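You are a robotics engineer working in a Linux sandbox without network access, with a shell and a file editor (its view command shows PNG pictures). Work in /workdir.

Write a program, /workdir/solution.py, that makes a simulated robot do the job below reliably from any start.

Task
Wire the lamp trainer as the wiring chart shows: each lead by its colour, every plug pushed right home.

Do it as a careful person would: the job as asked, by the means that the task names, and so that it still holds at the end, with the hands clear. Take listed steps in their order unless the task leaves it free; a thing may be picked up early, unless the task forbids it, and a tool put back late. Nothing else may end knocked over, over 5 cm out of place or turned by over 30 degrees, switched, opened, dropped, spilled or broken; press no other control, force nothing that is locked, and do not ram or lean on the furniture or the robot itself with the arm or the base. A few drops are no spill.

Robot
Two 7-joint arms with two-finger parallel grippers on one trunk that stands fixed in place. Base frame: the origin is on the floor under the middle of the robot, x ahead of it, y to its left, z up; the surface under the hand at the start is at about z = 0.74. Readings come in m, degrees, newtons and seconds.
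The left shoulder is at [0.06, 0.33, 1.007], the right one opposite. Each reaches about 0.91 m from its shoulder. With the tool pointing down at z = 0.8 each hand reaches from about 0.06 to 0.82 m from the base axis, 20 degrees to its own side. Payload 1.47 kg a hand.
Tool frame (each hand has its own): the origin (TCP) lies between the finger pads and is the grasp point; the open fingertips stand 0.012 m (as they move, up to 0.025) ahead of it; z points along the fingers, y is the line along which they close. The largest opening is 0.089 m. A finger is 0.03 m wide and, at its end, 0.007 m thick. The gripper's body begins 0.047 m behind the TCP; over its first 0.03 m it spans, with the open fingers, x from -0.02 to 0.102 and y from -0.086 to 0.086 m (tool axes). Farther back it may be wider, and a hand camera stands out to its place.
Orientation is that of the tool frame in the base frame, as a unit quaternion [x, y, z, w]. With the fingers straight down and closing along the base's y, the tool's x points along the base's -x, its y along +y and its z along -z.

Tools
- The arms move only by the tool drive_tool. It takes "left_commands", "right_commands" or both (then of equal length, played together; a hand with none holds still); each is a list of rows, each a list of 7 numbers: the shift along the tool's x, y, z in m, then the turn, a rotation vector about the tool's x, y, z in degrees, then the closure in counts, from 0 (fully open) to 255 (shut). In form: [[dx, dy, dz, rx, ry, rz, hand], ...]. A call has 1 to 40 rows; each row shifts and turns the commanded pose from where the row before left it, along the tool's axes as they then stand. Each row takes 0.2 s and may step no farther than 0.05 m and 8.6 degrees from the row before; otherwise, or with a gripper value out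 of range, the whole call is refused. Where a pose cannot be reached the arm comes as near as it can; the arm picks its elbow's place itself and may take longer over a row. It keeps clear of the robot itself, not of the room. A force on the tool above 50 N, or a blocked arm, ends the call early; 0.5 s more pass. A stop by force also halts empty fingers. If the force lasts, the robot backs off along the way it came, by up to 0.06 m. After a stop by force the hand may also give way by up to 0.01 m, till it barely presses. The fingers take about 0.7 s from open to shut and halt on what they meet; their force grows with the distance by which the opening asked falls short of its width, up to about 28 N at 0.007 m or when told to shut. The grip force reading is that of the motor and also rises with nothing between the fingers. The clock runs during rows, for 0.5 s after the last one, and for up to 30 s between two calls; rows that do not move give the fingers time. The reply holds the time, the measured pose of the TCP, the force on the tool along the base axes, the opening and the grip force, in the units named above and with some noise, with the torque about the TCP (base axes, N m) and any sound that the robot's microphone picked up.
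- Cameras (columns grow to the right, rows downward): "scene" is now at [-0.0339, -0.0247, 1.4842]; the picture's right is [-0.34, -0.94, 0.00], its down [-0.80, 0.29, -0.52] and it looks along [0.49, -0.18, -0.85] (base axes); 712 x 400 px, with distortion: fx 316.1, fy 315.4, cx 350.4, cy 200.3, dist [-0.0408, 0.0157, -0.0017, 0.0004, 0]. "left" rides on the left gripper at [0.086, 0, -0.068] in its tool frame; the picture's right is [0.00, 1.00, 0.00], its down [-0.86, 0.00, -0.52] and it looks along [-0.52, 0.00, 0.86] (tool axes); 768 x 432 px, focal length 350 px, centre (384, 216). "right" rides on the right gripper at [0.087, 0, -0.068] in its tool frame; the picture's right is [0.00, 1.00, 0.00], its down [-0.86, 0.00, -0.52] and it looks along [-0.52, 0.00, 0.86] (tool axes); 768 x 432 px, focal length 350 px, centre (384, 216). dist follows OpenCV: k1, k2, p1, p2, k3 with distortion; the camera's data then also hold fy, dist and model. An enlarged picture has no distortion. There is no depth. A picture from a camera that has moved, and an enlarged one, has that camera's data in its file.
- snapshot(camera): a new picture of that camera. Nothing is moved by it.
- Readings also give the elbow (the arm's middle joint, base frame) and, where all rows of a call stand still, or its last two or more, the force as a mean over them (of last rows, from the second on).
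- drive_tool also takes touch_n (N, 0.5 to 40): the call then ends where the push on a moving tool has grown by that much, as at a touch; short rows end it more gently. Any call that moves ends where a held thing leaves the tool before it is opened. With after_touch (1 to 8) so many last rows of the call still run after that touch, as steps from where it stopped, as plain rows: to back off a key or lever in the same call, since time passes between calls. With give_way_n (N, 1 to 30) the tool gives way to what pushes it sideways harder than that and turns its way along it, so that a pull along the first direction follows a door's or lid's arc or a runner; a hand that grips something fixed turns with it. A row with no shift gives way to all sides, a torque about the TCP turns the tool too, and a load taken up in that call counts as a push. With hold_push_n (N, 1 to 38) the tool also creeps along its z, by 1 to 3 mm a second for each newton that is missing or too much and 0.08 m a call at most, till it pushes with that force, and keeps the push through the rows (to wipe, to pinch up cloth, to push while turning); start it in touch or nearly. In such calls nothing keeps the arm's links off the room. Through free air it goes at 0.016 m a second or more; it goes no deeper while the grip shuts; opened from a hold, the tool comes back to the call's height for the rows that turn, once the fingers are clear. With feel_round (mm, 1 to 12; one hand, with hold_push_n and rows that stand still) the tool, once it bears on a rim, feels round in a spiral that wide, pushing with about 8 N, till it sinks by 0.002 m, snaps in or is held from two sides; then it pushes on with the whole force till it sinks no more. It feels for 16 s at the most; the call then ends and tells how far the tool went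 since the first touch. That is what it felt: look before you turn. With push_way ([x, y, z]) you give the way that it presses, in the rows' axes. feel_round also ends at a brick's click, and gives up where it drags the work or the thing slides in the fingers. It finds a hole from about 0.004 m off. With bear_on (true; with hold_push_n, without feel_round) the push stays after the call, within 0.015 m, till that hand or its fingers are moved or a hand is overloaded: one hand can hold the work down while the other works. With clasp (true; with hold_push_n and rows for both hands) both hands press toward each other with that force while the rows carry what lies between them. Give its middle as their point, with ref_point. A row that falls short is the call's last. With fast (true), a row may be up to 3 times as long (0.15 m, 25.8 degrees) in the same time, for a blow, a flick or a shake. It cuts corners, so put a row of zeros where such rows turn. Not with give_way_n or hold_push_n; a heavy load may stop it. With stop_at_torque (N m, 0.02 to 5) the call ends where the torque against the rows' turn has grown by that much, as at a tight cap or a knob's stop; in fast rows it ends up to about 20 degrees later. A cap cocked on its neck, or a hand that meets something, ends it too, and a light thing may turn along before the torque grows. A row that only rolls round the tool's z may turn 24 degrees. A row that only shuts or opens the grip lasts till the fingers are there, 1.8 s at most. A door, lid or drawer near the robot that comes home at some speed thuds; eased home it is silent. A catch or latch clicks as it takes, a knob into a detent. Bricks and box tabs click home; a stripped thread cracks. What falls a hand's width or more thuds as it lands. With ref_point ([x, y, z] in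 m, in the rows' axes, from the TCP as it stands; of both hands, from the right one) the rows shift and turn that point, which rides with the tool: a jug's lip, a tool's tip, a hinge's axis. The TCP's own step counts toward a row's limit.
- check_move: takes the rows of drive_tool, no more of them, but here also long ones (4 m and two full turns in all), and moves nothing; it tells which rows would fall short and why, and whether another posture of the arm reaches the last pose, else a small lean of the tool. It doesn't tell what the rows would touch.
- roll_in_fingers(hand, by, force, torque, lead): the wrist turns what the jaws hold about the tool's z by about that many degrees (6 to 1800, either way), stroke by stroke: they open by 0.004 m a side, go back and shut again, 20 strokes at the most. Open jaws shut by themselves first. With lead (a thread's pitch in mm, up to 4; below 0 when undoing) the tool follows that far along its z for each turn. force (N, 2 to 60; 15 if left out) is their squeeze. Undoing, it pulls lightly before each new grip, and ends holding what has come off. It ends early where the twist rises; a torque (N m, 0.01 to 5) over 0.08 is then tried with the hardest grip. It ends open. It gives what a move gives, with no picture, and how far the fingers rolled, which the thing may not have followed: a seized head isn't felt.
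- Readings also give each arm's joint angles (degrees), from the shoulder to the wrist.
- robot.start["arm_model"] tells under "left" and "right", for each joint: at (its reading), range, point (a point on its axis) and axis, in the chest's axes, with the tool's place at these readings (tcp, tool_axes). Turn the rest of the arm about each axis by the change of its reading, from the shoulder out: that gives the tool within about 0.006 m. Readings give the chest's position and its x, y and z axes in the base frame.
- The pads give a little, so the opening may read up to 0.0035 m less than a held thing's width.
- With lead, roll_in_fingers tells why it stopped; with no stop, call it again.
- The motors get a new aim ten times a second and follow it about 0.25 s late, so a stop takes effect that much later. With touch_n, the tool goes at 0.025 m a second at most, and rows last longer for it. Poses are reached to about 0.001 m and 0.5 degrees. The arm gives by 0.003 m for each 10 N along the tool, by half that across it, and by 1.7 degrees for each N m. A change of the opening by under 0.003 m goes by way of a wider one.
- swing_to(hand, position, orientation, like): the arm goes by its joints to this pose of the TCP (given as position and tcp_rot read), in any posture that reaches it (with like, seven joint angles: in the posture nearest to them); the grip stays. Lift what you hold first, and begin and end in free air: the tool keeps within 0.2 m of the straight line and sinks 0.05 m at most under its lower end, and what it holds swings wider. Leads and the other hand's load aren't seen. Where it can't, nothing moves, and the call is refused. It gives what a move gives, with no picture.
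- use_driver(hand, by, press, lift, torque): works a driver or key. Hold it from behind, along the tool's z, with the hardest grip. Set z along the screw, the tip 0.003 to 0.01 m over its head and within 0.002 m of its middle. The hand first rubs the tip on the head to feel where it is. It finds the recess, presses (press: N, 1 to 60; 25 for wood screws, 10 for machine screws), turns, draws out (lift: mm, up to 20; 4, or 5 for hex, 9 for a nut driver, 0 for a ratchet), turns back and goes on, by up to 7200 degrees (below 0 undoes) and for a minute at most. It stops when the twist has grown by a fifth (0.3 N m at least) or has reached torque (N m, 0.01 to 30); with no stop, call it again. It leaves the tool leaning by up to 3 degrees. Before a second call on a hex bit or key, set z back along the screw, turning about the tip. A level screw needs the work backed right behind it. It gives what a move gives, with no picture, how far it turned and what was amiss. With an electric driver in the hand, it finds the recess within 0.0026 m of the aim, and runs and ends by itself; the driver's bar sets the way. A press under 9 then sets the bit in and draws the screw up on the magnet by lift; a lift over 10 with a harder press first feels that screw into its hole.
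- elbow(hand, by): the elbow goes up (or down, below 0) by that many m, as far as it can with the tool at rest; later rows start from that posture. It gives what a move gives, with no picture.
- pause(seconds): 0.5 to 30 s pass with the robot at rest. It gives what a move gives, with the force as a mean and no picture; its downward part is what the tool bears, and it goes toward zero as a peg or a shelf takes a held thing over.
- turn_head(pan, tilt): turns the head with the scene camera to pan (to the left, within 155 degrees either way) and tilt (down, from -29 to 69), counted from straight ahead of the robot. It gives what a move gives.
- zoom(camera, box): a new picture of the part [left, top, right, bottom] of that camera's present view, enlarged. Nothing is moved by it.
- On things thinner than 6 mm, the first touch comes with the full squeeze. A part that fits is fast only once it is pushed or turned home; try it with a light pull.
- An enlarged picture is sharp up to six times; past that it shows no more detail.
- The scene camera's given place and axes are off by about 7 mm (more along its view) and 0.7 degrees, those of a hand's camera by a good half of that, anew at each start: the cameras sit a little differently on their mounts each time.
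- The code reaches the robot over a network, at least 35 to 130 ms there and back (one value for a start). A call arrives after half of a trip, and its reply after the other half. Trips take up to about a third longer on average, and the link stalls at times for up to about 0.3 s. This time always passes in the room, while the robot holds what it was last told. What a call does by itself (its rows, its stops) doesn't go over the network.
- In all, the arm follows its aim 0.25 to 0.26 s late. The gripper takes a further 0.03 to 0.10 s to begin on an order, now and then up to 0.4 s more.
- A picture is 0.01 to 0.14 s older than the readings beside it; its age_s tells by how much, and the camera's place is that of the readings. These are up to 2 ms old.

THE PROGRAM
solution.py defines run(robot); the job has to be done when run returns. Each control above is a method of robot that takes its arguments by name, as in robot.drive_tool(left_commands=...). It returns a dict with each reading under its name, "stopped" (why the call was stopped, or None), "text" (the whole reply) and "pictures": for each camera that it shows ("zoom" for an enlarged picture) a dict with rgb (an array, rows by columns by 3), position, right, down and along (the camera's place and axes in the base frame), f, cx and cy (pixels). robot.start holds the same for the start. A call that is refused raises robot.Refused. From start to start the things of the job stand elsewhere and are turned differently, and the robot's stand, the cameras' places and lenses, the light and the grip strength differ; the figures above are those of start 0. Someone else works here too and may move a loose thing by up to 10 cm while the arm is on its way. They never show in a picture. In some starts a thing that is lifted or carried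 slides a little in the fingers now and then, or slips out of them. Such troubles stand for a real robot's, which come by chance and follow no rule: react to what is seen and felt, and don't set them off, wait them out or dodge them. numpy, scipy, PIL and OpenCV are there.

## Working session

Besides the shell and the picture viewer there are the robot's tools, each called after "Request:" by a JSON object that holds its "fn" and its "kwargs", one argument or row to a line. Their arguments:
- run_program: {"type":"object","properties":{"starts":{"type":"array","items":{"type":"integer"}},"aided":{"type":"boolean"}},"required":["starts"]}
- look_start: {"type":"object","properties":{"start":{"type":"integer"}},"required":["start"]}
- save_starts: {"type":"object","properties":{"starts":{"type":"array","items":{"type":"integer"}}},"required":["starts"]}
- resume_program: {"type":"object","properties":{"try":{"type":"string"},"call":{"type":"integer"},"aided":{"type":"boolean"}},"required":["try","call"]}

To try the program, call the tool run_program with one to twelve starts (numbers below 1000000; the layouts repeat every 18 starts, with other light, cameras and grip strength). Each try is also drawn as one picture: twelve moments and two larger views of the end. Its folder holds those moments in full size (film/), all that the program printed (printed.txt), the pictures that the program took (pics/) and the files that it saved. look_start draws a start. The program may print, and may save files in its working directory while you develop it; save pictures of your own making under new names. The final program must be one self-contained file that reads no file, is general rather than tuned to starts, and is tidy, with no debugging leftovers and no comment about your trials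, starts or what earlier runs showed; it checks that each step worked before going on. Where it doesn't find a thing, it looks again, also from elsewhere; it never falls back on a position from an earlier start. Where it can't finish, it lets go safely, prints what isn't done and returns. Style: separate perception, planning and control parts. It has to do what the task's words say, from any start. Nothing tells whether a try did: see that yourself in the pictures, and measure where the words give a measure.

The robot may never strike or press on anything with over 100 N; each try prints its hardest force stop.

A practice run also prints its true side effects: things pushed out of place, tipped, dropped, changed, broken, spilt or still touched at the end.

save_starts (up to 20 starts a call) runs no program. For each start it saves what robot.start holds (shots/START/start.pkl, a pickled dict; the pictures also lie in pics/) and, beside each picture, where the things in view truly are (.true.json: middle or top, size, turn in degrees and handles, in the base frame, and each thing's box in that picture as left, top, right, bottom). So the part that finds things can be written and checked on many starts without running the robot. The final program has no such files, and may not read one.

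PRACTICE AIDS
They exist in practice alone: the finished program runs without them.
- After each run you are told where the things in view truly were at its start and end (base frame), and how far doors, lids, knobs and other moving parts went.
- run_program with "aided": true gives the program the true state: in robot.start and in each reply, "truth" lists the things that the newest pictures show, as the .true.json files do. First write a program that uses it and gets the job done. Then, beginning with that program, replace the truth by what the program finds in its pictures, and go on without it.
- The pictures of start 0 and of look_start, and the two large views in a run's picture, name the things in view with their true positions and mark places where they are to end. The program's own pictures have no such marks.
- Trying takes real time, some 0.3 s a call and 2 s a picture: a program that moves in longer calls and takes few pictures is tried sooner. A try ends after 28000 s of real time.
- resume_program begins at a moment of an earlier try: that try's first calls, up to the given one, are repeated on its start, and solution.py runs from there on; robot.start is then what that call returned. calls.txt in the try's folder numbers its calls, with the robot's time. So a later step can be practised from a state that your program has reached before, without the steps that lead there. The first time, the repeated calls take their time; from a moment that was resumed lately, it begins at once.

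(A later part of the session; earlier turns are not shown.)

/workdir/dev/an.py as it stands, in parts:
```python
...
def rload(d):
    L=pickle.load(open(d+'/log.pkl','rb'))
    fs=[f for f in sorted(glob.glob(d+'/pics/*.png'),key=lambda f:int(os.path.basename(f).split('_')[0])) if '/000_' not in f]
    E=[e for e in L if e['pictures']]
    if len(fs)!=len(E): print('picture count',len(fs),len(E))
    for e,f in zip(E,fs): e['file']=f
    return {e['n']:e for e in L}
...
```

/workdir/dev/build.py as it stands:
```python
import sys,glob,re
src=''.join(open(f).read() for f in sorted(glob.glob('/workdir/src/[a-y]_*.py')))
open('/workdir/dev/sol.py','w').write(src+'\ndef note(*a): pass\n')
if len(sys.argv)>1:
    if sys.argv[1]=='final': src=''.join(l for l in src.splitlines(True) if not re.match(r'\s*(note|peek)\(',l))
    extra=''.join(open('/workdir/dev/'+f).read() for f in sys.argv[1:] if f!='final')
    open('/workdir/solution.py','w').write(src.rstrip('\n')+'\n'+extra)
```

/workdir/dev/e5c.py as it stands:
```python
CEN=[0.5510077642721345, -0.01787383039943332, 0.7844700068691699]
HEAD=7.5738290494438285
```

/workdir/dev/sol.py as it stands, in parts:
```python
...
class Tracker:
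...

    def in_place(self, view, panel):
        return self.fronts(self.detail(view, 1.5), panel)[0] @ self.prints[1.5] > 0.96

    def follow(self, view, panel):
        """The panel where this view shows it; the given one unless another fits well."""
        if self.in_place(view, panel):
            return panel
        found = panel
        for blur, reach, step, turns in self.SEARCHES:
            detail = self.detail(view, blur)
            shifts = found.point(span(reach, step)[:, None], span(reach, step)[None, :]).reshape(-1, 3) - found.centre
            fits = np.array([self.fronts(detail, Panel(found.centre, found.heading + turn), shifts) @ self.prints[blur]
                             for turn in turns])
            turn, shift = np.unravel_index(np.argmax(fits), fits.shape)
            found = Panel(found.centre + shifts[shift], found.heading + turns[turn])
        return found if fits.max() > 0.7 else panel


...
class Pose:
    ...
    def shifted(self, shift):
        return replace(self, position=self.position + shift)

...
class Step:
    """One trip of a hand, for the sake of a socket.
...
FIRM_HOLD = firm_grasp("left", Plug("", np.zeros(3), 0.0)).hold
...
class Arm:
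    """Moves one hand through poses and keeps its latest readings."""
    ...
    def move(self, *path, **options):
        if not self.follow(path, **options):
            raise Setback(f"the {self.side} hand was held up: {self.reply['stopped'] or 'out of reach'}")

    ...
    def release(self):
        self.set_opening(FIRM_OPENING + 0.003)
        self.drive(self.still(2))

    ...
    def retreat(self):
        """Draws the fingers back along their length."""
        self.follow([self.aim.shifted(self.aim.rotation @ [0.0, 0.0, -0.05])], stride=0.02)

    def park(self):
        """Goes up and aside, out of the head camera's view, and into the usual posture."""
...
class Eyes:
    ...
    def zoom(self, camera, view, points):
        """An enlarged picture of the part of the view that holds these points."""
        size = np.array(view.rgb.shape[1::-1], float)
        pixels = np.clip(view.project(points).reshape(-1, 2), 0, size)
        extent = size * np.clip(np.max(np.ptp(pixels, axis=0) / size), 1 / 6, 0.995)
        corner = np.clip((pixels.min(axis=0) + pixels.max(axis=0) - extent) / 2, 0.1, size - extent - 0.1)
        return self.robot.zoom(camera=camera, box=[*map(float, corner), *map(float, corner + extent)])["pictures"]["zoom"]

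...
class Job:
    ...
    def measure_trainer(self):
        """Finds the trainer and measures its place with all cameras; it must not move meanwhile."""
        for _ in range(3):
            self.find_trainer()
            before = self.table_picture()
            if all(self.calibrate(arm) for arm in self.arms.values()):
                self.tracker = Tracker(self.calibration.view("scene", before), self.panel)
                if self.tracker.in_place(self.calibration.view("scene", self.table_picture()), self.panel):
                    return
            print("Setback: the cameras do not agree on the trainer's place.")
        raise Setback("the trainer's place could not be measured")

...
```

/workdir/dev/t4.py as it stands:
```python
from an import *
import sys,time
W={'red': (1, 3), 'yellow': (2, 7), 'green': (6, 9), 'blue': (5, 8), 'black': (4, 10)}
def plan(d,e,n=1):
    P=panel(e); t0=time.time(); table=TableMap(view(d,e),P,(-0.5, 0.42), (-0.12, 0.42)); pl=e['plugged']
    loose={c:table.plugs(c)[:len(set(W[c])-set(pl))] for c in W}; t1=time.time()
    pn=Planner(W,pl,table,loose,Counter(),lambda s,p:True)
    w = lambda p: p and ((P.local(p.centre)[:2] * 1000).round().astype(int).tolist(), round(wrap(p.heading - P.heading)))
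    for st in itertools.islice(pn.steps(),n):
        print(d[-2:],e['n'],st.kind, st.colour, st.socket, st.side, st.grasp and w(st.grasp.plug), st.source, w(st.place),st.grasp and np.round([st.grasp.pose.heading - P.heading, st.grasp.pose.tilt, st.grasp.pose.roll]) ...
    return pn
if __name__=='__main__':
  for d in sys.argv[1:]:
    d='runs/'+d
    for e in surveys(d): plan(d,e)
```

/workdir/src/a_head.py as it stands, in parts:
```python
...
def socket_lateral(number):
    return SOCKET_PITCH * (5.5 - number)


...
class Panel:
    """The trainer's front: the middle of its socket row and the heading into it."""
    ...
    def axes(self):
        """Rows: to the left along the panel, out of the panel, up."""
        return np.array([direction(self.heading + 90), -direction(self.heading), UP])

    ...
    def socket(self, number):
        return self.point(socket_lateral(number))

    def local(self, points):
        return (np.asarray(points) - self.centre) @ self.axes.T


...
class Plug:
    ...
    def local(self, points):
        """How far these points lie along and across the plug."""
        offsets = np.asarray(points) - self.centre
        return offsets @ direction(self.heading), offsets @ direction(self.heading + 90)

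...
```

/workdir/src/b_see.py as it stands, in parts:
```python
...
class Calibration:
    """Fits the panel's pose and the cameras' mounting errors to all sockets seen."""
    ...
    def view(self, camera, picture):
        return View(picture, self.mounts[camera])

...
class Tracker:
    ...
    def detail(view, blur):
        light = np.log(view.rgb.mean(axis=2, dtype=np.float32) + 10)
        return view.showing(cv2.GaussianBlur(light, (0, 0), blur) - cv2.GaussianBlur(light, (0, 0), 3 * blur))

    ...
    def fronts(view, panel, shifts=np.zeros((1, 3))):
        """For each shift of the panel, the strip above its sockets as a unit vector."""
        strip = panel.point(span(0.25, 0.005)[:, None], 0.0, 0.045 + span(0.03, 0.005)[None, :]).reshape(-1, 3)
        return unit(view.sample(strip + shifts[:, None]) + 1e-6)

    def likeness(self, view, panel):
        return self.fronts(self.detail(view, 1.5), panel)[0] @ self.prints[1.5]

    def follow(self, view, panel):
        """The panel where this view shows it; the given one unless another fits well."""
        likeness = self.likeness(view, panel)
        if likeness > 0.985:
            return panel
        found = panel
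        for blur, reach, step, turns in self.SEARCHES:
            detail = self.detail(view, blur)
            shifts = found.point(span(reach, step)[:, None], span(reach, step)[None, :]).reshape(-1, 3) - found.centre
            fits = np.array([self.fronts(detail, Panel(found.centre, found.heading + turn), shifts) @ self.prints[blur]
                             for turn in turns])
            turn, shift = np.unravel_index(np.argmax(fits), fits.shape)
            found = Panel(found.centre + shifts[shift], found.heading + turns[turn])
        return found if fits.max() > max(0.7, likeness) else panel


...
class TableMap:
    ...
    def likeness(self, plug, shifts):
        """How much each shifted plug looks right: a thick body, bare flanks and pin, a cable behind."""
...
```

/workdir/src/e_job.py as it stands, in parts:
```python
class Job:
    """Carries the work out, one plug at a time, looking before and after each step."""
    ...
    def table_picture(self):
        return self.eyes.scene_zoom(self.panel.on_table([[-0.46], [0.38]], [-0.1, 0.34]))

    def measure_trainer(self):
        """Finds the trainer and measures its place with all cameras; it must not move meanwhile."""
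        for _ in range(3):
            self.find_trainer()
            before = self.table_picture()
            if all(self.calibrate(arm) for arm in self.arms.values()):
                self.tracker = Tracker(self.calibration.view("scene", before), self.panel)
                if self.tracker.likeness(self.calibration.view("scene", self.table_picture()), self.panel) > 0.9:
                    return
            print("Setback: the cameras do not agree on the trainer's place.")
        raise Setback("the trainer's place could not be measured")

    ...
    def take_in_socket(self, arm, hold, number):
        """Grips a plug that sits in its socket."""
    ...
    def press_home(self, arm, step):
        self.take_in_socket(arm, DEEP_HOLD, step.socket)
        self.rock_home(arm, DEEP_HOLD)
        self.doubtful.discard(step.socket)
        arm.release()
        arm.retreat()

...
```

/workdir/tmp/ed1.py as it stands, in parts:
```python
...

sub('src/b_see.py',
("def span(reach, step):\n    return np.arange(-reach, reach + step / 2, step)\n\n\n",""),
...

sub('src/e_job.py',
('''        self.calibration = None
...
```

```bash
cd /workdir && cat > tmp/edlib.py <<'E'
def sub(f,*pairs):
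    s=open(f).read()
    for a,b in pairs:
        assert s.count(a)==1,(f,s.count(a),a)
        s=s.replace(a,b)
    open(f,'w').write(s)
E
cat > tmp/ed2.py <<'E'
from edlib import sub
sub('src/b_see.py',
('''    def in_place(self, view, panel):
        return self.fronts(self.detail(view, 1.5), panel)[0] @ self.prints[1.5] > 0.96
''','''    def likeness(self, view, panel):
        return self.fronts(self.detail(view, 1.5), panel)[0] @ self.prints[1.5]
'''),
('''        if self.in_place(view, panel):
            return panel
''','''        likeness = self.likeness(view, panel)
        if likeness > 0.985:
            return panel
'''),
("fits.max() > 0.7 else panel","fits.max() > max(0.7, likeness) else panel"))
sub('src/e_job.py',('self.tracker.in_place(self.calibration.view("scene", self.table_picture()), self.panel):','self.tracker.likeness(self.calibration.view("scene", self.table_picture()), self.panel) > 0.9:'))
E
python3 tmp/ed2.py && cat > dev/e7.py <<'E'


def note(*a): print(*a)
def run(robot):
    np.set_printoptions(suppress=True, precision=1)
    P = Panel(np.array(CEN), HEAD)
    job = Job.__new__(Job); job.calibration = Calibration(P); job.gaps = {1: 0.0085}; job.doubtful = set()
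    arm = Arm(robot, 'left')
    def say(what):
        r = robot.zoom(camera='scene', box=[100, 100, 456, 300])
        T = [t for t in r['truth'] if t['name'] == 'red test plug']
        t = min(T, key=lambda t: np.linalg.norm(np.array(t['centre']) - P.socket(1))) if T else None
        print(what, t and ((1000 * (P.local(t['centre']) - (socket_lateral(1), 0.01, 0))).round(1).tolist(), t['tilt']))
    say('start')
    for pull in (0.008, 0.004, 0):
        job.press_home(arm, Step('press home', 'red', 1, 'left')); arm.park(); say('pressed')
        if not pull: break
        job.gaps = {}; job.take_in_socket(arm, FIRM_HOLD, 1)
        arm.move(arm.aim.shifted(P.axes[1] * pull), stride=0.002, rest=2); arm.release(); arm.retreat(); arm.park(); say('pulled'); job.gaps = {1: pull}
E
./py - <<'E'
from an import *
e=rload('runs/010_start4')[223]; open('dev/e5c.py','w').write('CEN=%r\nHEAD=%r\n'%(e['cal'][0].tolist(),e['cal'][1]))
E
./py dev/build.py e5c.py e7.py; (for s in 1 5 8 13; do ./py dev/t4.py 010_start$s > tmp/t4_$s.txt & done; wait); grep -hv "plug in" tmp/t4_*.txt
```

```text
t1 47 move blue 5 left ([266, 43], 81) None ([278, 117], 81) [-49.0, 20.0, 0.0] 6.3 1.0
t1 60 move blue 5 left ([268, 36], 73) None ([289, 108], 73) [23.0, 20.0, 0.0] 6.9 0.8
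t1 72 move blue 5 left ([266, 33], 69) None ([293, 103], 69) [19.0, 20.0, 0.0] 6.9 1.5
t1 104 move black 4 left ([185, 127], 99) None ([190, 97], 99) [99.0, 0.0, 13.0] 6.5 1.0
t1 177 move blue 8 right ([-152, 104], -122) None ([-113, 168], -97) [-122.0, 0.0, 0.0] 5.0 1.1
t1 212 move green 9 right ([-193, 155], -113) None ([-154, 171], -88) [-113.0, 0.0, 0.0] 4.0 0.6
t1 226 move green 9 right ([-198, 147], -105) None ([-223, 169], -80) [-105.0, 0.0, 0.0] 3.4 0.6
t1 239 move green 9 right ([-198, 143], -107) None ([-175, 168], -107) [-107.0, 0.0, 0.0] 3.7 0.7
t1 251 move green 9 right ([-199, 140], -107) None ([-190, 169], -107) [-107.0, 0.0, 0.0] 2.6 0.5
t1 269 move green 9 right ([-199, 139], -104) None ([-192, 169], -104) [-104.0, 0.0, 0.0] 2.3 0.5
t1 295 move green 6 right ([-22, 114], 6) None ([-74, 184], 6) [6.0, 33.0, 8.0] 2.8 0.5
t1 374 lay anew red 3 left ([259, 151], 100) None ([-184, 218], -120) [100.0, 12.0, 0.0] 2.8 0.1
13 104 move yellow 7 right ([-194, 217], -99) None ([-184, 185], -74) [-99.0, 20.0, -8.0] 4.8 1.0
13 155 move blue 8 right ([-270, 42], -60) None ([-272, 76], -60) [-40.0, 33.0, 0.0] 5.6 1.0
13 237 lay anew red 1 right ([-283, 130], -68) None ([-62, 250], -126) [-68.0, 12.0, 0.0] 4.1 0.2
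t5 50 move blue 5 left ([303, 56], 79) None ([309, 86], 79) [79.0, 0.0, 0.0] 5.6 0.6
t5 124 move yellow 7 right ([-127, 247], -92) None ([-114, 187], -92) [-92.0, 33.0, 0.0] 5.2 1.1
t5 140 move yellow 7 right ([-115, 190], -74) None ([-123, 219], -74) [-74.0, 0.0, 0.0] 4.6 1.1
t5 157 move yellow 7 right ([-137, 216], -72) None ([-132, 249], -72) [-72.0, 20.0, 0.0] 4.9 0.9
t5 174 move yellow 7 right ([-133, 253], -83) None ([-125, 193], -83) [-83.0, 0.0, 13.0] 4.2 1.0
t5 192 move yellow 7 right ([-133, 253], -83) None ([-125, 193], -83) [-83.0, 0.0, 13.0] 6.0 1.2
t5 211 move yellow 7 right ([-133, 253], -83) None ([-125, 194], -83) [-83.0, 0.0, 13.0] 6.0 0.9
t5 227 move yellow 7 right ([-133, 253], -83) None ([-125, 194], -83) [-83.0, 0.0, 13.0] 4.0 0.6
t5 248 move yellow 7 right ([-134, 253], -81) None ([-125, 194], -81) [-81.0, 0.0, 13.0] 4.3 0.7
t5 305 lay anew red 3 right ([-267, 160], -98) None ([-164, 250], -126) [-98.0, 12.0, 0.0] 2.9 0.1
t8 49 move blue 5 left ([239, 47], 87) None ([257, 121], 87) [-43.0, 20.0, 0.0] 6.0 0.9
t8 62 move blue 5 left ([240, 45], 77) None ([260, 133], 102) [42.0, 33.0, 0.0] 6.4 1.0
t8 151 move blue 8 right ([-213, 62], -112) None ([-280, 138], -112) [48.0, 33.0, 0.0] 6.6 1.4
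t8 171 move blue 8 right ([-290, 118], -109) None ([-300, 90], -109) [-109.0, 33.0, 0.0] 5.8 0.9
t8 245 lay anew red 3 left ([234, 91], 89) None ([-209, 167], -111) [89.0, 12.0, 0.0] 3.8 0.1
t8 266 move red 3 right ([-51, 180], -79) None ([-57, 210], -104) [-79.0, 20.0, 0.0] 3.2 0.6
```

Request:
{"fn": "resume_program", "kwargs": {
  "try": "010_start4",
  "call": 223,
  "aided": true
}}

```text
start 4: the program ran to its end; ended at 520 s after 62 calls; force stops 0; side effects: none; picture: runs/015_start4/film.png
truly, at the start (base frame, m): red patch lead middle [0.358, -0.037, 0.742]; red test plug middle [0.414, 0.187, 0.746], turned -33.0 degrees; red test plug middle [0.295, -0.26, 0.746], turned 170.0 degrees; yellow patch lead middle [0.27, 0.072, 0.742]; yellow test plug middle [0.266, 0.304, 0.746], turned -31.0 degrees; yellow test plug middle [0.275, -0.16, 0.746], turned 86.0 degrees; black patch lead middle [0.213, 0.067, 0.742]; black test plug middle [0.207, 0.299, 0.746], turned -18.0 degrees; black test plug middle [0.22, -0.165, 0.746], turned 34.0 degrees; blue patch lead middle [0.438, 0.085, 0.742]; blue test plug middle [0.447, 0.317, 0.746], turned -45.0 degrees; blue test plug middle [0.429, -0.147, 0.746], turned 21.0 degrees; green patch lead middle [0.332, 0.001, 0.743]; green test plug middle [0.312, 0.232, 0.746], turned -172.0 degrees; green test plug middle [0.352, -0.228, 0.746], turned -112.0 degrees; lamp trainer middle [0.551, 0.086, 0.807], turned -85.0 degrees
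truly, at the end (base frame, m): red patch lead middle [0.308, 0.21, 0.751]; red test plug middle [0.271, 0.011, 0.746], turned -162.0 degrees; red test plug middle [0.481, 0.311, 0.785], turned 95.0 degrees; yellow patch lead middle [0.391, 0.125, 0.76]; yellow test plug middle [0.485, 0.26, 0.785], turned 101.0 degrees; yellow test plug middle [0.505, 0.005, 0.785], turned 127.0 degrees; black patch lead middle [0.412, -0.002, 0.77]; black test plug middle [0.493, 0.158, 0.785], turned -127.0 degrees; black test plug middle [0.518, -0.147, 0.785], turned 114.0 degrees; blue patch lead middle [0.422, 0.076, 0.761]; blue test plug middle [0.497, 0.107, 0.785], turned -82.0 degrees; blue test plug middle [0.509, -0.045, 0.785], turned -85.0 degrees; green patch lead middle [0.39, -0.039, 0.759]; green test plug middle [0.501, 0.056, 0.785], turned -166.0 degrees; green test plug middle [0.513, -0.096, 0.785], turned -86.0 degrees; plug-in lamp middle [0.51, -0.491, 0.773], turned 90.0 degrees
start ([0.1, 6.5, -0.7], 93)
rock True 1.9 [-12.9, -3.4, 5.6] 0.0119 None
pressed ([0.6, -0.6, 0.3], 91)
pulled ([0.2, 7.5, -0.7], 92)
rock False -1.6 [-15.1, 1.1, 5.7] 0.0119 None
pressed ([-0.4, -0.5, 0.3], 91)
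pulled ([-0.2, 2.5, 0.3], 91)
rock False 1.1 [-14.1, -5.6, 2.7] 0.012 None
pressed ([0.6, -0.6, 0.3], 91)
```

```bash
cd /workdir && ./py dev/build.py rec.py && python3 -m pyflakes solution.py 2>&1 | head
```

```text
python3.13: No module named pyflakes
```

Request:
{"fn": "run_program", "kwargs": {
  "starts": [20,21,30,33,34,35,19,22,23,26,29,31]
}}

```text
start 20: the program ran to its end; ended at 684 s after 305 calls; force stops 0; side effects: none; picture: runs/016_start20/film.png
truly, at the start (base frame, m): red patch lead middle [0.397, -0.09, 0.743]; red test plug middle [0.347, 0.136, 0.746], turned 9.0 degrees; red test plug middle [0.444, -0.317, 0.746], turned 10.0 degrees; yellow patch lead middle [0.261, 0.02, 0.742]; yellow test plug middle [0.26, 0.252, 0.746], turned -31.0 degrees; yellow test plug middle [0.263, -0.212, 0.746], turned 86.0 degrees; black patch lead middle [0.217, -0.013, 0.742]; black test plug middle [0.217, 0.218, 0.746], turned -19.0 degrees; black test plug middle [0.218, -0.245, 0.746], turned 33.0 degrees; blue patch lead middle [0.376, -0.085, 0.742]; blue test plug middle [0.397, 0.141, 0.746], turned 7.0 degrees; blue test plug middle [0.356, -0.311, 0.746], turned 23.0 degrees; green patch lead middle [0.306, -0.068, 0.742]; green test plug middle [0.306, 0.164, 0.746], turned -94.0 degrees; green test plug middle [0.305, -0.3, 0.746], turned 146.0 degrees; lamp trainer middle [0.512, -0.008, 0.807], turned -87.0 degrees
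truly, at the end (base frame, m): red patch lead middle [0.346, 0.195, 0.764]; red test plug middle [0.45, 0.219, 0.785], turned -86.0 degrees; red test plug middle [0.454, 0.117, 0.785], turned -87.0 degrees; yellow patch lead middle [0.354, 0.037, 0.76]; yellow test plug middle [0.452, 0.168, 0.785], turned 117.0 degrees; yellow test plug middle [0.464, -0.086, 0.785], turned -102.0 degrees; black patch lead middle [0.37, -0.091, 0.771]; black test plug middle [0.457, 0.066, 0.785], turned -96.0 degrees; black test plug middle [0.471, -0.239, 0.785], turned 91.0 degrees; blue patch lead middle [0.363, -0.081, 0.764]; blue test plug middle [0.459, 0.016, 0.785], turned 149.0 degrees; blue test plug middle [0.466, -0.137, 0.785], turned -87.0 degrees; green patch lead middle [0.348, -0.124, 0.76]; green test plug middle [0.462, -0.035, 0.785], turned 112.0 degrees; green test plug middle [0.469, -0.188, 0.785], turned -88.0 degrees; plug-in lamp middle [0.51, -0.541, 0.773], turned 90.0 degrees
[305] Wired as the chart shows.

start 21: the program ran to its end; ended at 494 s after 286 calls; force stops 0; side effects: none; picture: runs/016_start21/film.png
truly, at the start (base frame, m): red patch lead middle [0.397, -0.038, 0.742]; red test plug middle [0.379, 0.187, 0.746], turned 175.0 degrees; red test plug middle [0.434, -0.263, 0.746], turned -163.0 degrees; yellow patch lead middle [0.402, -0.006, 0.743]; yellow test plug middle [0.407, 0.226, 0.746], turned -2.0 degrees; yellow test plug middle [0.391, -0.237, 0.746], turned 172.0 degrees; black patch lead middle [0.276, 0.077, 0.742]; black test plug middle [0.297, 0.308, 0.746], turned -24.0 degrees; black test plug middle [0.256, -0.154, 0.746], turned 28.0 degrees; blue patch lead middle [0.428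, 0.076, 0.743]; blue test plug middle [0.441, 0.308, 0.746], turned -62.0 degrees; blue test plug middle [0.41, -0.155, 0.746], turned -93.0 degrees; green patch lead middle [0.324, 0.031, 0.742]; green test plug middle [0.332, 0.263, 0.746], turned -97.0 degrees; green test plug middle [0.314, -0.201, 0.746], turned 144.0 degrees; lamp trainer middle [0.574, 0.023, 0.807], turned -102.0 degrees
truly, at the end (base frame, m): red patch lead middle [0.444, 0.243, 0.762]; red test plug middle [0.549, 0.158, 0.785], turned -100.0 degrees; red test plug middle [0.569, 0.258, 0.785], turned -101.0 degrees; yellow patch lead middle [0.431, 0.102, 0.759]; yellow test plug middle [0.559, 0.208, 0.785], turned -125.0 degrees; yellow test plug middle [0.508, -0.042, 0.785], turned 91.0 degrees; black patch lead middle [0.417, -0.017, 0.769]; black test plug middle [0.539, 0.108, 0.785], turned -117.0 degrees; black test plug middle [0.478, -0.192, 0.785], turned 77.0 degrees; blue patch lead middle [0.448, 0.024, 0.769]; blue test plug middle [0.529, 0.058, 0.785], turned -99.0 degrees; blue test plug middle [0.498, -0.092, 0.785], turned -101.0 degrees; green patch lead middle [0.386, -0.05, 0.76]; green test plug middle [0.519, 0.008, 0.785], turned -112.0 degrees; green test plug middle [0.488, -0.142, 0.785], turned -102.0 degrees; plug-in lamp middle [0.56, -0.491, 0.773], turned 90.0 degrees
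[286] Wired as the chart shows.

start 30: the program ran to its end; ended at 463 s after 264 calls; force stops 0; side effects: none; picture: runs/016_start30/film.png
truly, at the start (base frame, m): red patch lead middle [0.522, -0.005, 0.742]; red test plug middle [0.565, 0.221, 0.746], turned -150.0 degrees; red test plug middle [0.512, -0.236, 0.746], turned 144.0 degrees; yellow patch lead middle [0.368, 0.066, 0.742]; yellow test plug middle [0.368, 0.298, 0.746], turned -16.0 degrees; yellow test plug middle [0.368, -0.166, 0.746], turned 86.0 degrees; black patch lead middle [0.342, -0.016, 0.743]; black test plug middle [0.4, 0.204, 0.746], turned 56.0 degrees; black test plug middle [0.32, -0.247, 0.746], turned -5.0 degrees; blue patch lead middle [0.51, 0.106, 0.742]; blue test plug middle [0.524, 0.337, 0.746], turned 49.0 degrees; blue test plug middle [0.501, -0.126, 0.746], turned -9.0 degrees; green patch lead middle [0.456, 0.015, 0.742]; green test plug middle [0.455, 0.247, 0.746], turned -94.0 degrees; green test plug middle [0.457, -0.217, 0.746], turned 146.0 degrees; lamp trainer middle [0.632, 0.077, 0.807], turned -95.0 degrees
truly, at the end (base frame, m): red patch lead middle [0.476, 0.268, 0.762]; red test plug middle [0.601, 0.311, 0.785], turned -31.0 degrees; red test plug middle [0.592, 0.209, 0.785], turned -97.0 degrees; yellow patch lead middle [0.48, 0.142, 0.763]; yellow test plug middle [0.597, 0.26, 0.785], turned 102.0 degrees; yellow test plug middle [0.573, 0.006, 0.785], turned 90.0 degrees; black patch lead middle [0.479, 0.015, 0.771]; black test plug middle [0.587, 0.158, 0.785], turned 97.0 degrees; black test plug middle [0.559, -0.146, 0.785], turned 87.0 degrees; blue patch lead middle [0.462, 0.044, 0.76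]; blue test plug middle [0.583, 0.108, 0.785], turned -136.0 degrees; blue test plug middle [0.569, -0.045, 0.785], turned -95.0 degrees; green patch lead middle [0.452, -0.017, 0.76]; green test plug middle [0.578, 0.057, 0.785], turned 108.0 degrees; green test plug middle [0.564, -0.096, 0.785], turned -96.0 degrees; plug-in lamp middle [0.61, -0.491, 0.773], turned 90.0 degrees
[264] Wired as the chart shows.

start 33: the program ran to its end; ended at 463 s after 271 calls; force stops 0; side effects: none; picture: runs/016_start33/film.png
truly, at the start (base frame, m): red patch lead middle [0.525, -0.084, 0.742]; red test plug middle [0.5, 0.146, 0.746], turned -21.0 degrees; red test plug middle [0.549, -0.315, 0.746], turned 164.0 degrees; yellow patch lead middle [0.37, 0.055, 0.742]; yellow test plug middle [0.369, 0.287, 0.746], turned -32.0 degrees; yellow test plug middle [0.371, -0.177, 0.746], turned 86.0 degrees; black patch lead middle [0.312, -0.037, 0.742]; black test plug middle [0.305, 0.195, 0.746], turned -18.0 degrees; black test plug middle [0.32, -0.269, 0.746], turned 35.0 degrees; blue patch lead middle [0.471, -0.011, 0.742]; blue test plug middle [0.491, 0.22, 0.746], turned -48.0 degrees; blue test plug middle [0.452, -0.242, 0.746], turned 18.0 degrees; green patch lead middle [0.413, 0.043, 0.742]; green test plug middle [0.406, 0.275, 0.746], turned -93.0 degrees; green test plug middle [0.419, -0.189, 0.746], turned 147.0 degrees; lamp trainer middle [0.627, 0.016, 0.807], turned -97.0 degrees
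truly, at the end (base frame, m): red patch lead middle [0.479, 0.225, 0.762]; red test plug middle [0.591, 0.149, 0.785], turned -95.0 degrees; red test plug middle [0.603, 0.25, 0.785], turned -96.0 degrees; yellow patch lead middle [0.478, 0.086, 0.761]; yellow test plug middle [0.597, 0.199, 0.785], turned 100.0 degrees; yellow test plug middle [0.567, -0.054, 0.785], turned 92.0 degrees; black patch lead middle [0.474, -0.043, 0.771]; black test plug middle [0.585, 0.098, 0.785], turned -129.0 degrees; black test plug middle [0.549, -0.206, 0.785], turned 80.0 degrees; blue patch lead middle [0.453, -0.027, 0.76]; blue test plug middle [0.579, 0.048, 0.785], turned -116.0 degrees; blue test plug middle [0.561, -0.104, 0.785], turned 84.0 degrees; green patch lead middle [0.447, -0.079, 0.76]; green test plug middle [0.573, -0.003, 0.785], turned -115.0 degrees; green test plug middle [0.555, -0.155, 0.785], turned -97.0 degrees; plug-in lamp middle [0.61, -0.541, 0.773], turned 90.0 degrees
[271] Wired as the chart shows.

start 34: the program ran to its end; ended at 615 s after 294 calls; force stops 0; side effects: none; picture: runs/016_start34/film.png
truly, at the start (base frame, m): red patch lead middle [0.325, -0.053, 0.742]; red test plug middle [0.332, 0.177, 0.746], turned 1.0 degrees; red test plug middle [0.349, -0.282, 0.746], turned -175.0 degrees; yellow patch lead middle [0.331, -0.124, 0.743]; yellow test plug middle [0.347, 0.106, 0.746], turned -7.0 degrees; yellow test plug middle [0.317, -0.352, 0.746], turned -175.0 degrees; black patch lead middle [0.211, -0.089, 0.742]; black test plug middle [0.212, 0.143, 0.746], turned -20.0 degrees; black test plug middle [0.211, -0.321, 0.746], turned 33.0 degrees; blue patch lead middle [0.363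, -0.006, 0.742]; blue test plug middle [0.362, 0.226, 0.746], turned -29.0 degrees; blue test plug middle [0.364, -0.238, 0.746], turned 42.0 degrees; green patch lead middle [0.279, -0.121, 0.742]; green test plug middle [0.287, 0.111, 0.746], turned -96.0 degrees; green test plug middle [0.271, -0.353, 0.746], turned 144.0 degrees; lamp trainer middle [0.477, -0.054, 0.807], turned -93.0 degrees
truly, at the end (base frame, m): red patch lead middle [0.315, 0.143, 0.762]; red test plug middle [0.437, 0.178, 0.785], turned 55.0 degrees; red test plug middle [0.432, 0.076, 0.785], turned -92.0 degrees; yellow patch lead middle [0.326, 0.003, 0.758]; yellow test plug middle [0.435, 0.127, 0.785], turned -173.0 degrees; yellow test plug middle [0.422, -0.128, 0.785], turned 97.0 degrees; black patch lead middle [0.331, -0.117, 0.765]; black test plug middle [0.43, 0.025, 0.785], turned 155.0 degrees; black test plug middle [0.414, -0.28, 0.785], turned -161.0 degrees; blue patch lead middle [0.35, -0.101, 0.759]; blue test plug middle [0.427, -0.026, 0.785], turned 91.0 degrees; blue test plug middle [0.419, -0.179, 0.785], turned -93.0 degrees; green patch lead middle [0.304, -0.131, 0.761]; green test plug middle [0.424, -0.077, 0.785], turned -99.0 degrees; green test plug middle [0.416, -0.23, 0.785], turned -93.0 degrees; plug-in lamp middle [0.51, -0.591, 0.773], turned 90.0 degrees
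[135] Setback: the right hand was held up: out of reach.
[294] Wired as the chart shows.

start 35: the program ran to its end; ended at 687 s after 292 calls; force stops 0; side effects: none; picture: runs/016_start35/film.png
truly, at the start (base frame, m): red patch lead middle [0.444, -0.035, 0.743]; red test plug middle [0.386, 0.189, 0.746], turned 13.0 degrees; red test plug middle [0.489, -0.261, 0.746], turned 103.0 degrees; yellow patch lead middle [0.317, 0.044, 0.742]; yellow test plug middle [0.319, 0.276, 0.746], turned -32.0 degrees; yellow test plug middle [0.315, -0.188, 0.746], turned 85.0 degrees; black patch lead middle [0.259, 0.065, 0.742]; black test plug middle [0.264, 0.297, 0.746], turned -21.0 degrees; black test plug middle [0.255, -0.167, 0.746], turned 32.0 degrees; blue patch lead middle [0.417, 0.094, 0.742]; blue test plug middle [0.42, 0.323, 0.746], turned -4.0 degrees; blue test plug middle [0.411, -0.134, 0.746], turned 174.0 degrees; green patch lead middle [0.368, 0.065, 0.742]; green test plug middle [0.383, 0.297, 0.746], turned -152.0 degrees; green test plug middle [0.352, -0.166, 0.746], turned 148.0 degrees; lamp trainer middle [0.537, 0.055, 0.807], turned -95.0 degrees
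truly, at the end (base frame, m): red patch lead middle [0.399, 0.276, 0.764]; red test plug middle [0.507, 0.288, 0.785], turned -94.0 degrees; red test plug middle [0.497, 0.186, 0.785], turned -95.0 degrees; yellow patch lead middle [0.387, 0.121, 0.759]; yellow test plug middle [0.502, 0.237, 0.785], turned 91.0 degrees; yellow test plug middle [0.479, -0.017, 0.785], turned 91.0 degrees; black patch lead middle [0.386, -0.01, 0.767]; black test plug middle [0.493, 0.135, 0.785], turned 112.0 degrees; black test plug middle [0.465, -0.169, 0.785], turned 96.0 degrees; blue patch lead middle [0.412, 0.005, 0.758]; blue test plug middle [0.488, 0.085, 0.785], turned 73.0 degrees; blue test plug middle [0.474, -0.068, 0.785], turned -95.0 degrees; green patch lead middle [0.369, -0.023, 0.76]; green test plug middle [0.483, 0.034, 0.785], turned 83.0 degrees; green test plug middle [0.469, -0.119, 0.785], turned -96.0 degrees; plug-in lamp middle [0.56, -0.491, 0.773], turned 90.0 degrees
[210] Setback: the right hand was held up: out of reach.
[292] Wired as the chart shows.

start 19: the program ran to its end; ended at 551 s after 330 calls; force stops 0; side effects: none; picture: runs/016_start19/film.png
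truly, at the start (base frame, m): red patch lead middle [0.435, 0.0, 0.742]; red test plug middle [0.439, 0.229, 0.746], turned 179.0 degrees; red test plug middle [0.439, -0.231, 0.746], turned 172.0 degrees; yellow patch lead middle [0.354, -0.066, 0.742]; yellow test plug middle [0.363, 0.166, 0.746], turned -31.0 degrees; yellow test plug middle [0.346, -0.298, 0.746], turned 88.0 degrees; black patch lead middle [0.415, -0.077, 0.743]; black test plug middle [0.46, 0.149, 0.746], turned -6.0 degrees; black test plug middle [0.381, -0.306, 0.746], turned 5.0 degrees; blue patch lead middle [0.471, 0.01, 0.742]; blue test plug middle [0.472, 0.242, 0.746], turned -50.0 degrees; blue test plug middle [0.47, -0.222, 0.746], turned 20.0 degrees; green patch lead middle [0.393, 0.025, 0.743]; green test plug middle [0.379, 0.256, 0.746], turned -96.0 degrees; green test plug middle [0.407, -0.207, 0.746], turned -87.0 degrees; lamp trainer middle [0.592, -0.012, 0.807], turned -82.0 degrees
truly, at the end (base frame, m): red patch lead middle [0.397, 0.152, 0.762]; red test plug middle [0.511, 0.208, 0.785], turned -99.0 degrees; red test plug middle [0.524, 0.107, 0.785], turned -81.0 degrees; yellow patch lead middle [0.44, -0.003, 0.76]; yellow test plug middle [0.518, 0.158, 0.785], turned 169.0 degrees; yellow test plug middle [0.551, -0.095, 0.785], turned 107.0 degrees; black patch lead middle [0.461, -0.104, 0.759]; black test plug middle [0.531, 0.057, 0.785], turned -121.0 degrees; black test plug middle [0.572, -0.247, 0.785], turned -141.0 degrees; blue patch lead middle [0.473, -0.083, 0.762]; blue test plug middle [0.538, 0.006, 0.785], turned -87.0 degrees; blue test plug middle [0.558, -0.146, 0.785], turned -82.0 degrees; green patch lead middle [0.445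, -0.097, 0.764]; green test plug middle [0.544, -0.044, 0.785], turned -86.0 degrees; green test plug middle [0.565, -0.196, 0.785], turned 97.0 degrees; plug-in lamp middle [0.61, -0.541, 0.773], turned 90.0 degrees
[330] Wired as the chart shows.

start 22: the program ran to its end; ended at 398 s after 227 calls; force stops 0; side effects: lt blue lead a on the floor; lt blue lead b on the floor; picture: runs/016_start22/film.png
truly, at the start (base frame, m): red patch lead middle [0.358, -0.037, 0.742]; red test plug middle [0.414, 0.187, 0.746], turned -33.0 degrees; red test plug middle [0.295, -0.26, 0.746], turned 170.0 degrees; yellow patch lead middle [0.27, 0.072, 0.742]; yellow test plug middle [0.267, 0.304, 0.746], turned -31.0 degrees; yellow test plug middle [0.275, -0.16, 0.746], turned 86.0 degrees; black patch lead middle [0.213, 0.067, 0.742]; black test plug middle [0.207, 0.299, 0.746], turned -18.0 degrees; black test plug middle [0.22, -0.165, 0.746], turned 34.0 degrees; blue patch lead middle [0.438, 0.085, 0.742]; blue test plug middle [0.447, 0.317, 0.746], turned -45.0 degrees; blue test plug middle [0.429, -0.147, 0.746], turned 21.0 degrees; green patch lead middle [0.332, 0.001, 0.743]; green test plug middle [0.312, 0.231, 0.746], turned -172.0 degrees; green test plug middle [0.352, -0.229, 0.746], turned -112.0 degrees; lamp trainer middle [0.551, 0.086, 0.807], turned -85.0 degrees
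truly, at the end (base frame, m): red patch lead middle [0.364, 0.261, 0.762]; red test plug middle [0.489, 0.209, 0.785], turned -84.0 degrees; red test plug middle [0.481, 0.31, 0.785], turned -85.0 degrees; yellow patch lead middle [0.391, 0.125, 0.761]; yellow test plug middle [0.485, 0.259, 0.785], turned -125.0 degrees; yellow test plug middle [0.505, 0.005, 0.785], turned -149.0 degrees; black patch lead middle [0.412, -0.003, 0.77]; black test plug middle [0.493, 0.158, 0.785], turned 138.0 degrees; black test plug middle [0.517, -0.147, 0.785], turned 93.0 degrees; green patch lead middle [0.39, -0.036, 0.759]; green test plug middle [0.501, 0.056, 0.785], turned -100.0 degrees; green test plug middle [0.513, -0.096, 0.785], turned -86.0 degrees; plug-in lamp middle [0.51, -0.491, 0.773], turned 90.0 degrees; plug-in diode middle [0.51, -0.559, 0.769], turned 90.0 degrees; plug-in link middle [0.565, -0.491, 0.769], turned 90.0 degrees; plug-in diode middle [0.565, -0.559, 0.769], turned 90.0 degrees
[55] Setback: the grip on the blue plug is 0.0294 m wide.
[65] Setback: the blue plug is not where it was seen.
[227] Not done: the blue lead is not in socket 5; the blue lead is not in socket 8.

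start 23: the program ran to its end; ended at 537 s after 317 calls; force stops 0; side effects: none; picture: runs/016_start23/film.png
truly, at the start (base frame, m): red patch lead middle [0.361, 0.019, 0.742]; red test plug middle [0.36, 0.251, 0.746], turned 5.0 degrees; red test plug middle [0.364, -0.213, 0.746], turned -170.0 degrees; yellow patch lead middle [0.26, 0.132, 0.742]; yellow test plug middle [0.261, 0.364, 0.746], turned -32.0 degrees; yellow test plug middle [0.26, -0.1, 0.746], turned 85.0 degrees; black patch lead middle [0.208, 0.069, 0.742]; black test plug middle [0.208, 0.301, 0.746], turned -19.0 degrees; black test plug middle [0.209, -0.163, 0.746], turned 33.0 degrees; blue patch lead middle [0.386, 0.138, 0.742]; blue test plug middle [0.376, 0.369, 0.746], turned -46.0 degrees; blue test plug middle [0.437, -0.086, 0.746], turned 58.0 degrees; green patch lead middle [0.323, 0.114, 0.742]; green test plug middle [0.329, 0.345, 0.746], turned -96.0 degrees; green test plug middle [0.316, -0.118, 0.746], turned 144.0 degrees; lamp trainer middle [0.521, 0.083, 0.807], turned -81.0 degrees
truly, at the end (base frame, m): red patch lead middle [0.332, 0.265, 0.765]; red test plug middle [0.433, 0.302, 0.785], turned -79.0 degrees; red test plug middle [0.449, 0.201, 0.785], turned -81.0 degrees; yellow patch lead middle [0.357, 0.11, 0.762]; yellow test plug middle [0.441, 0.251, 0.785], turned 114.0 degrees; yellow test plug middle [0.482, 0.0, 0.785], turned 105.0 degrees; black patch lead middle [0.389, -0.015, 0.77]; black test plug middle [0.458, 0.151, 0.785], turned -92.0 degrees; black test plug middle [0.506, -0.151, 0.785], turned 106.0 degrees; blue patch lead middle [0.365, 0.004, 0.76]; blue test plug middle [0.466, 0.1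, 0.785], turned -114.0 degrees; blue test plug middle [0.49, -0.051, 0.785], turned -81.0 degrees; green patch lead middle [0.369, -0.05, 0.762]; green test plug middle [0.474, 0.05, 0.785], turned -86.0 degrees; green test plug middle [0.498, -0.101, 0.785], turned 99.0 degrees; plug-in lamp middle [0.51, -0.441, 0.773], turned 90.0 degrees
[317] Wired as the chart shows.

start 26: the program ran to its end; ended at 697 s after 413 calls; force stops 0; side effects: none; picture: runs/016_start26/film.png
truly, at the start (base frame, m): red patch lead middle [0.341, -0.037, 0.742]; red test plug middle [0.334, 0.195, 0.746], turned -25.0 degrees; red test plug middle [0.347, -0.268, 0.746], turned 160.0 degrees; yellow patch lead middle [0.261, -0.042, 0.742]; yellow test plug middle [0.261, 0.19, 0.746], turned -32.0 degrees; yellow test plug middle [0.262, -0.274, 0.746], turned 86.0 degrees; black patch lead middle [0.211, -0.043, 0.742]; black test plug middle [0.206, 0.189, 0.746], turned -18.0 degrees; black test plug middle [0.217, -0.275, 0.746], turned 34.0 degrees; blue patch lead middle [0.379, -0.032, 0.742]; blue test plug middle [0.377, 0.2, 0.746], turned -42.0 degrees; blue test plug middle [0.38, -0.264, 0.746], turned 23.0 degrees; green patch lead middle [0.298, -0.02, 0.742]; green test plug middle [0.289, 0.212, 0.746], turned -92.0 degrees; green test plug middle [0.307, -0.252, 0.746], turned 148.0 degrees; lamp trainer middle [0.471, -0.039, 0.807], turned -89.0 degrees
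truly, at the end (base frame, m): red patch lead middle [0.296, 0.147, 0.762]; red test plug middle [0.415, 0.19, 0.785], turned -80.0 degrees; red test plug middle [0.417, 0.088, 0.785], turned -88.0 degrees; yellow patch lead middle [0.317, 0.022, 0.761]; yellow test plug middle [0.417, 0.139, 0.785], turned -91.0 degrees; yellow test plug middle [0.421, -0.116, 0.785], turned 134.0 degrees; black patch lead middle [0.328, -0.118, 0.765]; black test plug middle [0.418, 0.037, 0.785], turned -103.0 degrees; black test plug middle [0.424, -0.269, 0.785], turned 99.0 degrees; blue patch lead middle [0.304, -0.077, 0.76]; blue test plug middle [0.419, -0.014, 0.785], turned -90.0 degrees; blue test plug middle [0.422, -0.167, 0.785], turned 91.0 degrees; green patch lead middle [0.323, -0.12, 0.758]; green test plug middle [0.42, -0.065, 0.785], turned -67.0 degrees; green test plug middle [0.423, -0.218, 0.785], turned 91.0 degrees; plug-in lamp middle [0.51, -0.591, 0.773], turned 90.0 degrees
[61] Setback: the grip on the blue plug is 0.0296 m wide.
[413] Wired as the chart shows.

start 29: the program ran to its end; ended at 575 s after 260 calls; force stops 0; side effects: none; picture: runs/016_start29/film.png
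truly, at the start (base frame, m): red patch lead middle [0.421, -0.033, 0.742]; red test plug middle [0.391, 0.197, 0.746], turned -18.0 degrees; red test plug middle [0.452, -0.263, 0.746], turned 161.0 degrees; yellow patch lead middle [0.322, 0.053, 0.742]; yellow test plug middle [0.32, 0.285, 0.746], turned -31.0 degrees; yellow test plug middle [0.324, -0.179, 0.746], turned 86.0 degrees; black patch lead middle [0.279, -0.036, 0.742]; black test plug middle [0.271, 0.196, 0.746], turned -17.0 degrees; black test plug middle [0.287, -0.268, 0.746], turned 35.0 degrees; blue patch lead middle [0.441, 0.105, 0.743]; blue test plug middle [0.458, 0.336, 0.746], turned -107.0 degrees; blue test plug middle [0.424, -0.127, 0.746], turned -93.0 degrees; green patch lead middle [0.369, 0.079, 0.742]; green test plug middle [0.364, 0.311, 0.746], turned -93.0 degrees; green test plug middle [0.374, -0.153, 0.746], turned 147.0 degrees; lamp trainer middle [0.601, 0.087, 0.807], turned -102.0 degrees
truly, at the end (base frame, m): red patch lead middle [0.471, 0.305, 0.764]; red test plug middle [0.6, 0.322, 0.785], turned -82.0 degrees; red test plug middle [0.578, 0.223, 0.785], turned -102.0 degrees; yellow patch lead middle [0.458, 0.169, 0.761]; yellow test plug middle [0.589, 0.272, 0.785], turned -128.0 degrees; yellow test plug middle [0.534, 0.023, 0.785], turned 85.0 degrees; black patch lead middle [0.442, 0.044, 0.771]; black test plug middle [0.567, 0.173, 0.785], turned 87.0 degrees; black test plug middle [0.501, -0.126, 0.785], turned -106.0 degrees; blue patch lead middle [0.425, 0.058, 0.76]; blue test plug middle [0.556, 0.123, 0.785], turned 97.0 degrees; blue test plug middle [0.523, -0.026, 0.785], turned -103.0 degrees; green patch lead middle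 [0.413, 0.007, 0.76]; green test plug middle [0.545, 0.073, 0.785], turned -113.0 degrees; green test plug middle [0.512, -0.076, 0.785], turned -103.0 degrees; plug-in lamp middle [0.56, -0.491, 0.773], turned 90.0 degrees
[260] Wired as the chart shows.

start 31: the program ran to its end; ended at 491 s after 282 calls; force stops 0; side effects: none; picture: runs/016_start31/film.png
truly, at the start (base frame, m): red patch lead middle [0.34, 0.054, 0.742]; red test plug middle [0.34, 0.286, 0.746], turned -18.0 degrees; red test plug middle [0.34, -0.178, 0.746], turned 166.0 degrees; yellow patch lead middle [0.272, 0.092, 0.742]; yellow test plug middle [0.269, 0.324, 0.746], turned -31.0 degrees; yellow test plug middle [0.275, -0.14, 0.746], turned 86.0 degrees; black patch lead middle [0.216, 0.026, 0.742]; black test plug middle [0.22, 0.258, 0.746], turned -20.0 degrees; black test plug middle [0.213, -0.206, 0.746], turned 32.0 degrees; blue patch lead middle [0.415, 0.108, 0.742]; blue test plug middle [0.409, 0.34, 0.746], turned -41.0 degrees; blue test plug middle [0.421, -0.123, 0.746], turned 25.0 degrees; green patch lead middle [0.296, 0.021, 0.742]; green test plug middle [0.301, 0.253, 0.746], turned -96.0 degrees; green test plug middle [0.29, -0.211, 0.746], turned 145.0 degrees; lamp trainer middle [0.56, 0.072, 0.807], turned -100.0 degrees
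truly, at the end (base frame, m): red patch lead middle [0.424, 0.289, 0.762]; red test plug middle [0.531, 0.206, 0.785], turned -99.0 degrees; red test plug middle [0.549, 0.307, 0.785], turned -99.0 degrees; yellow patch lead middle [0.413, 0.148, 0.764]; yellow test plug middle [0.54, 0.256, 0.785], turned -125.0 degrees; yellow test plug middle [0.495, 0.005, 0.785], turned -112.0 degrees; black patch lead middle [0.403, 0.022, 0.772]; black test plug middle [0.522, 0.156, 0.785], turned -104.0 degrees; black test plug middle [0.469, -0.145, 0.785], turned -94.0 degrees; blue patch lead middle [0.383, 0.046, 0.76]; blue test plug middle [0.513, 0.106, 0.785], turned -125.0 degrees; blue test plug middle [0.486, -0.045, 0.785], turned -100.0 degrees; green patch lead middle [0.374, -0.002, 0.761]; green test plug middle [0.504, 0.056, 0.785], turned -121.0 degrees; green test plug middle [0.478, -0.095, 0.785], turned -100.0 degrees; plug-in lamp middle [0.51, -0.491, 0.773], turned 90.0 degrees
[282] Wired as the chart shows.
```

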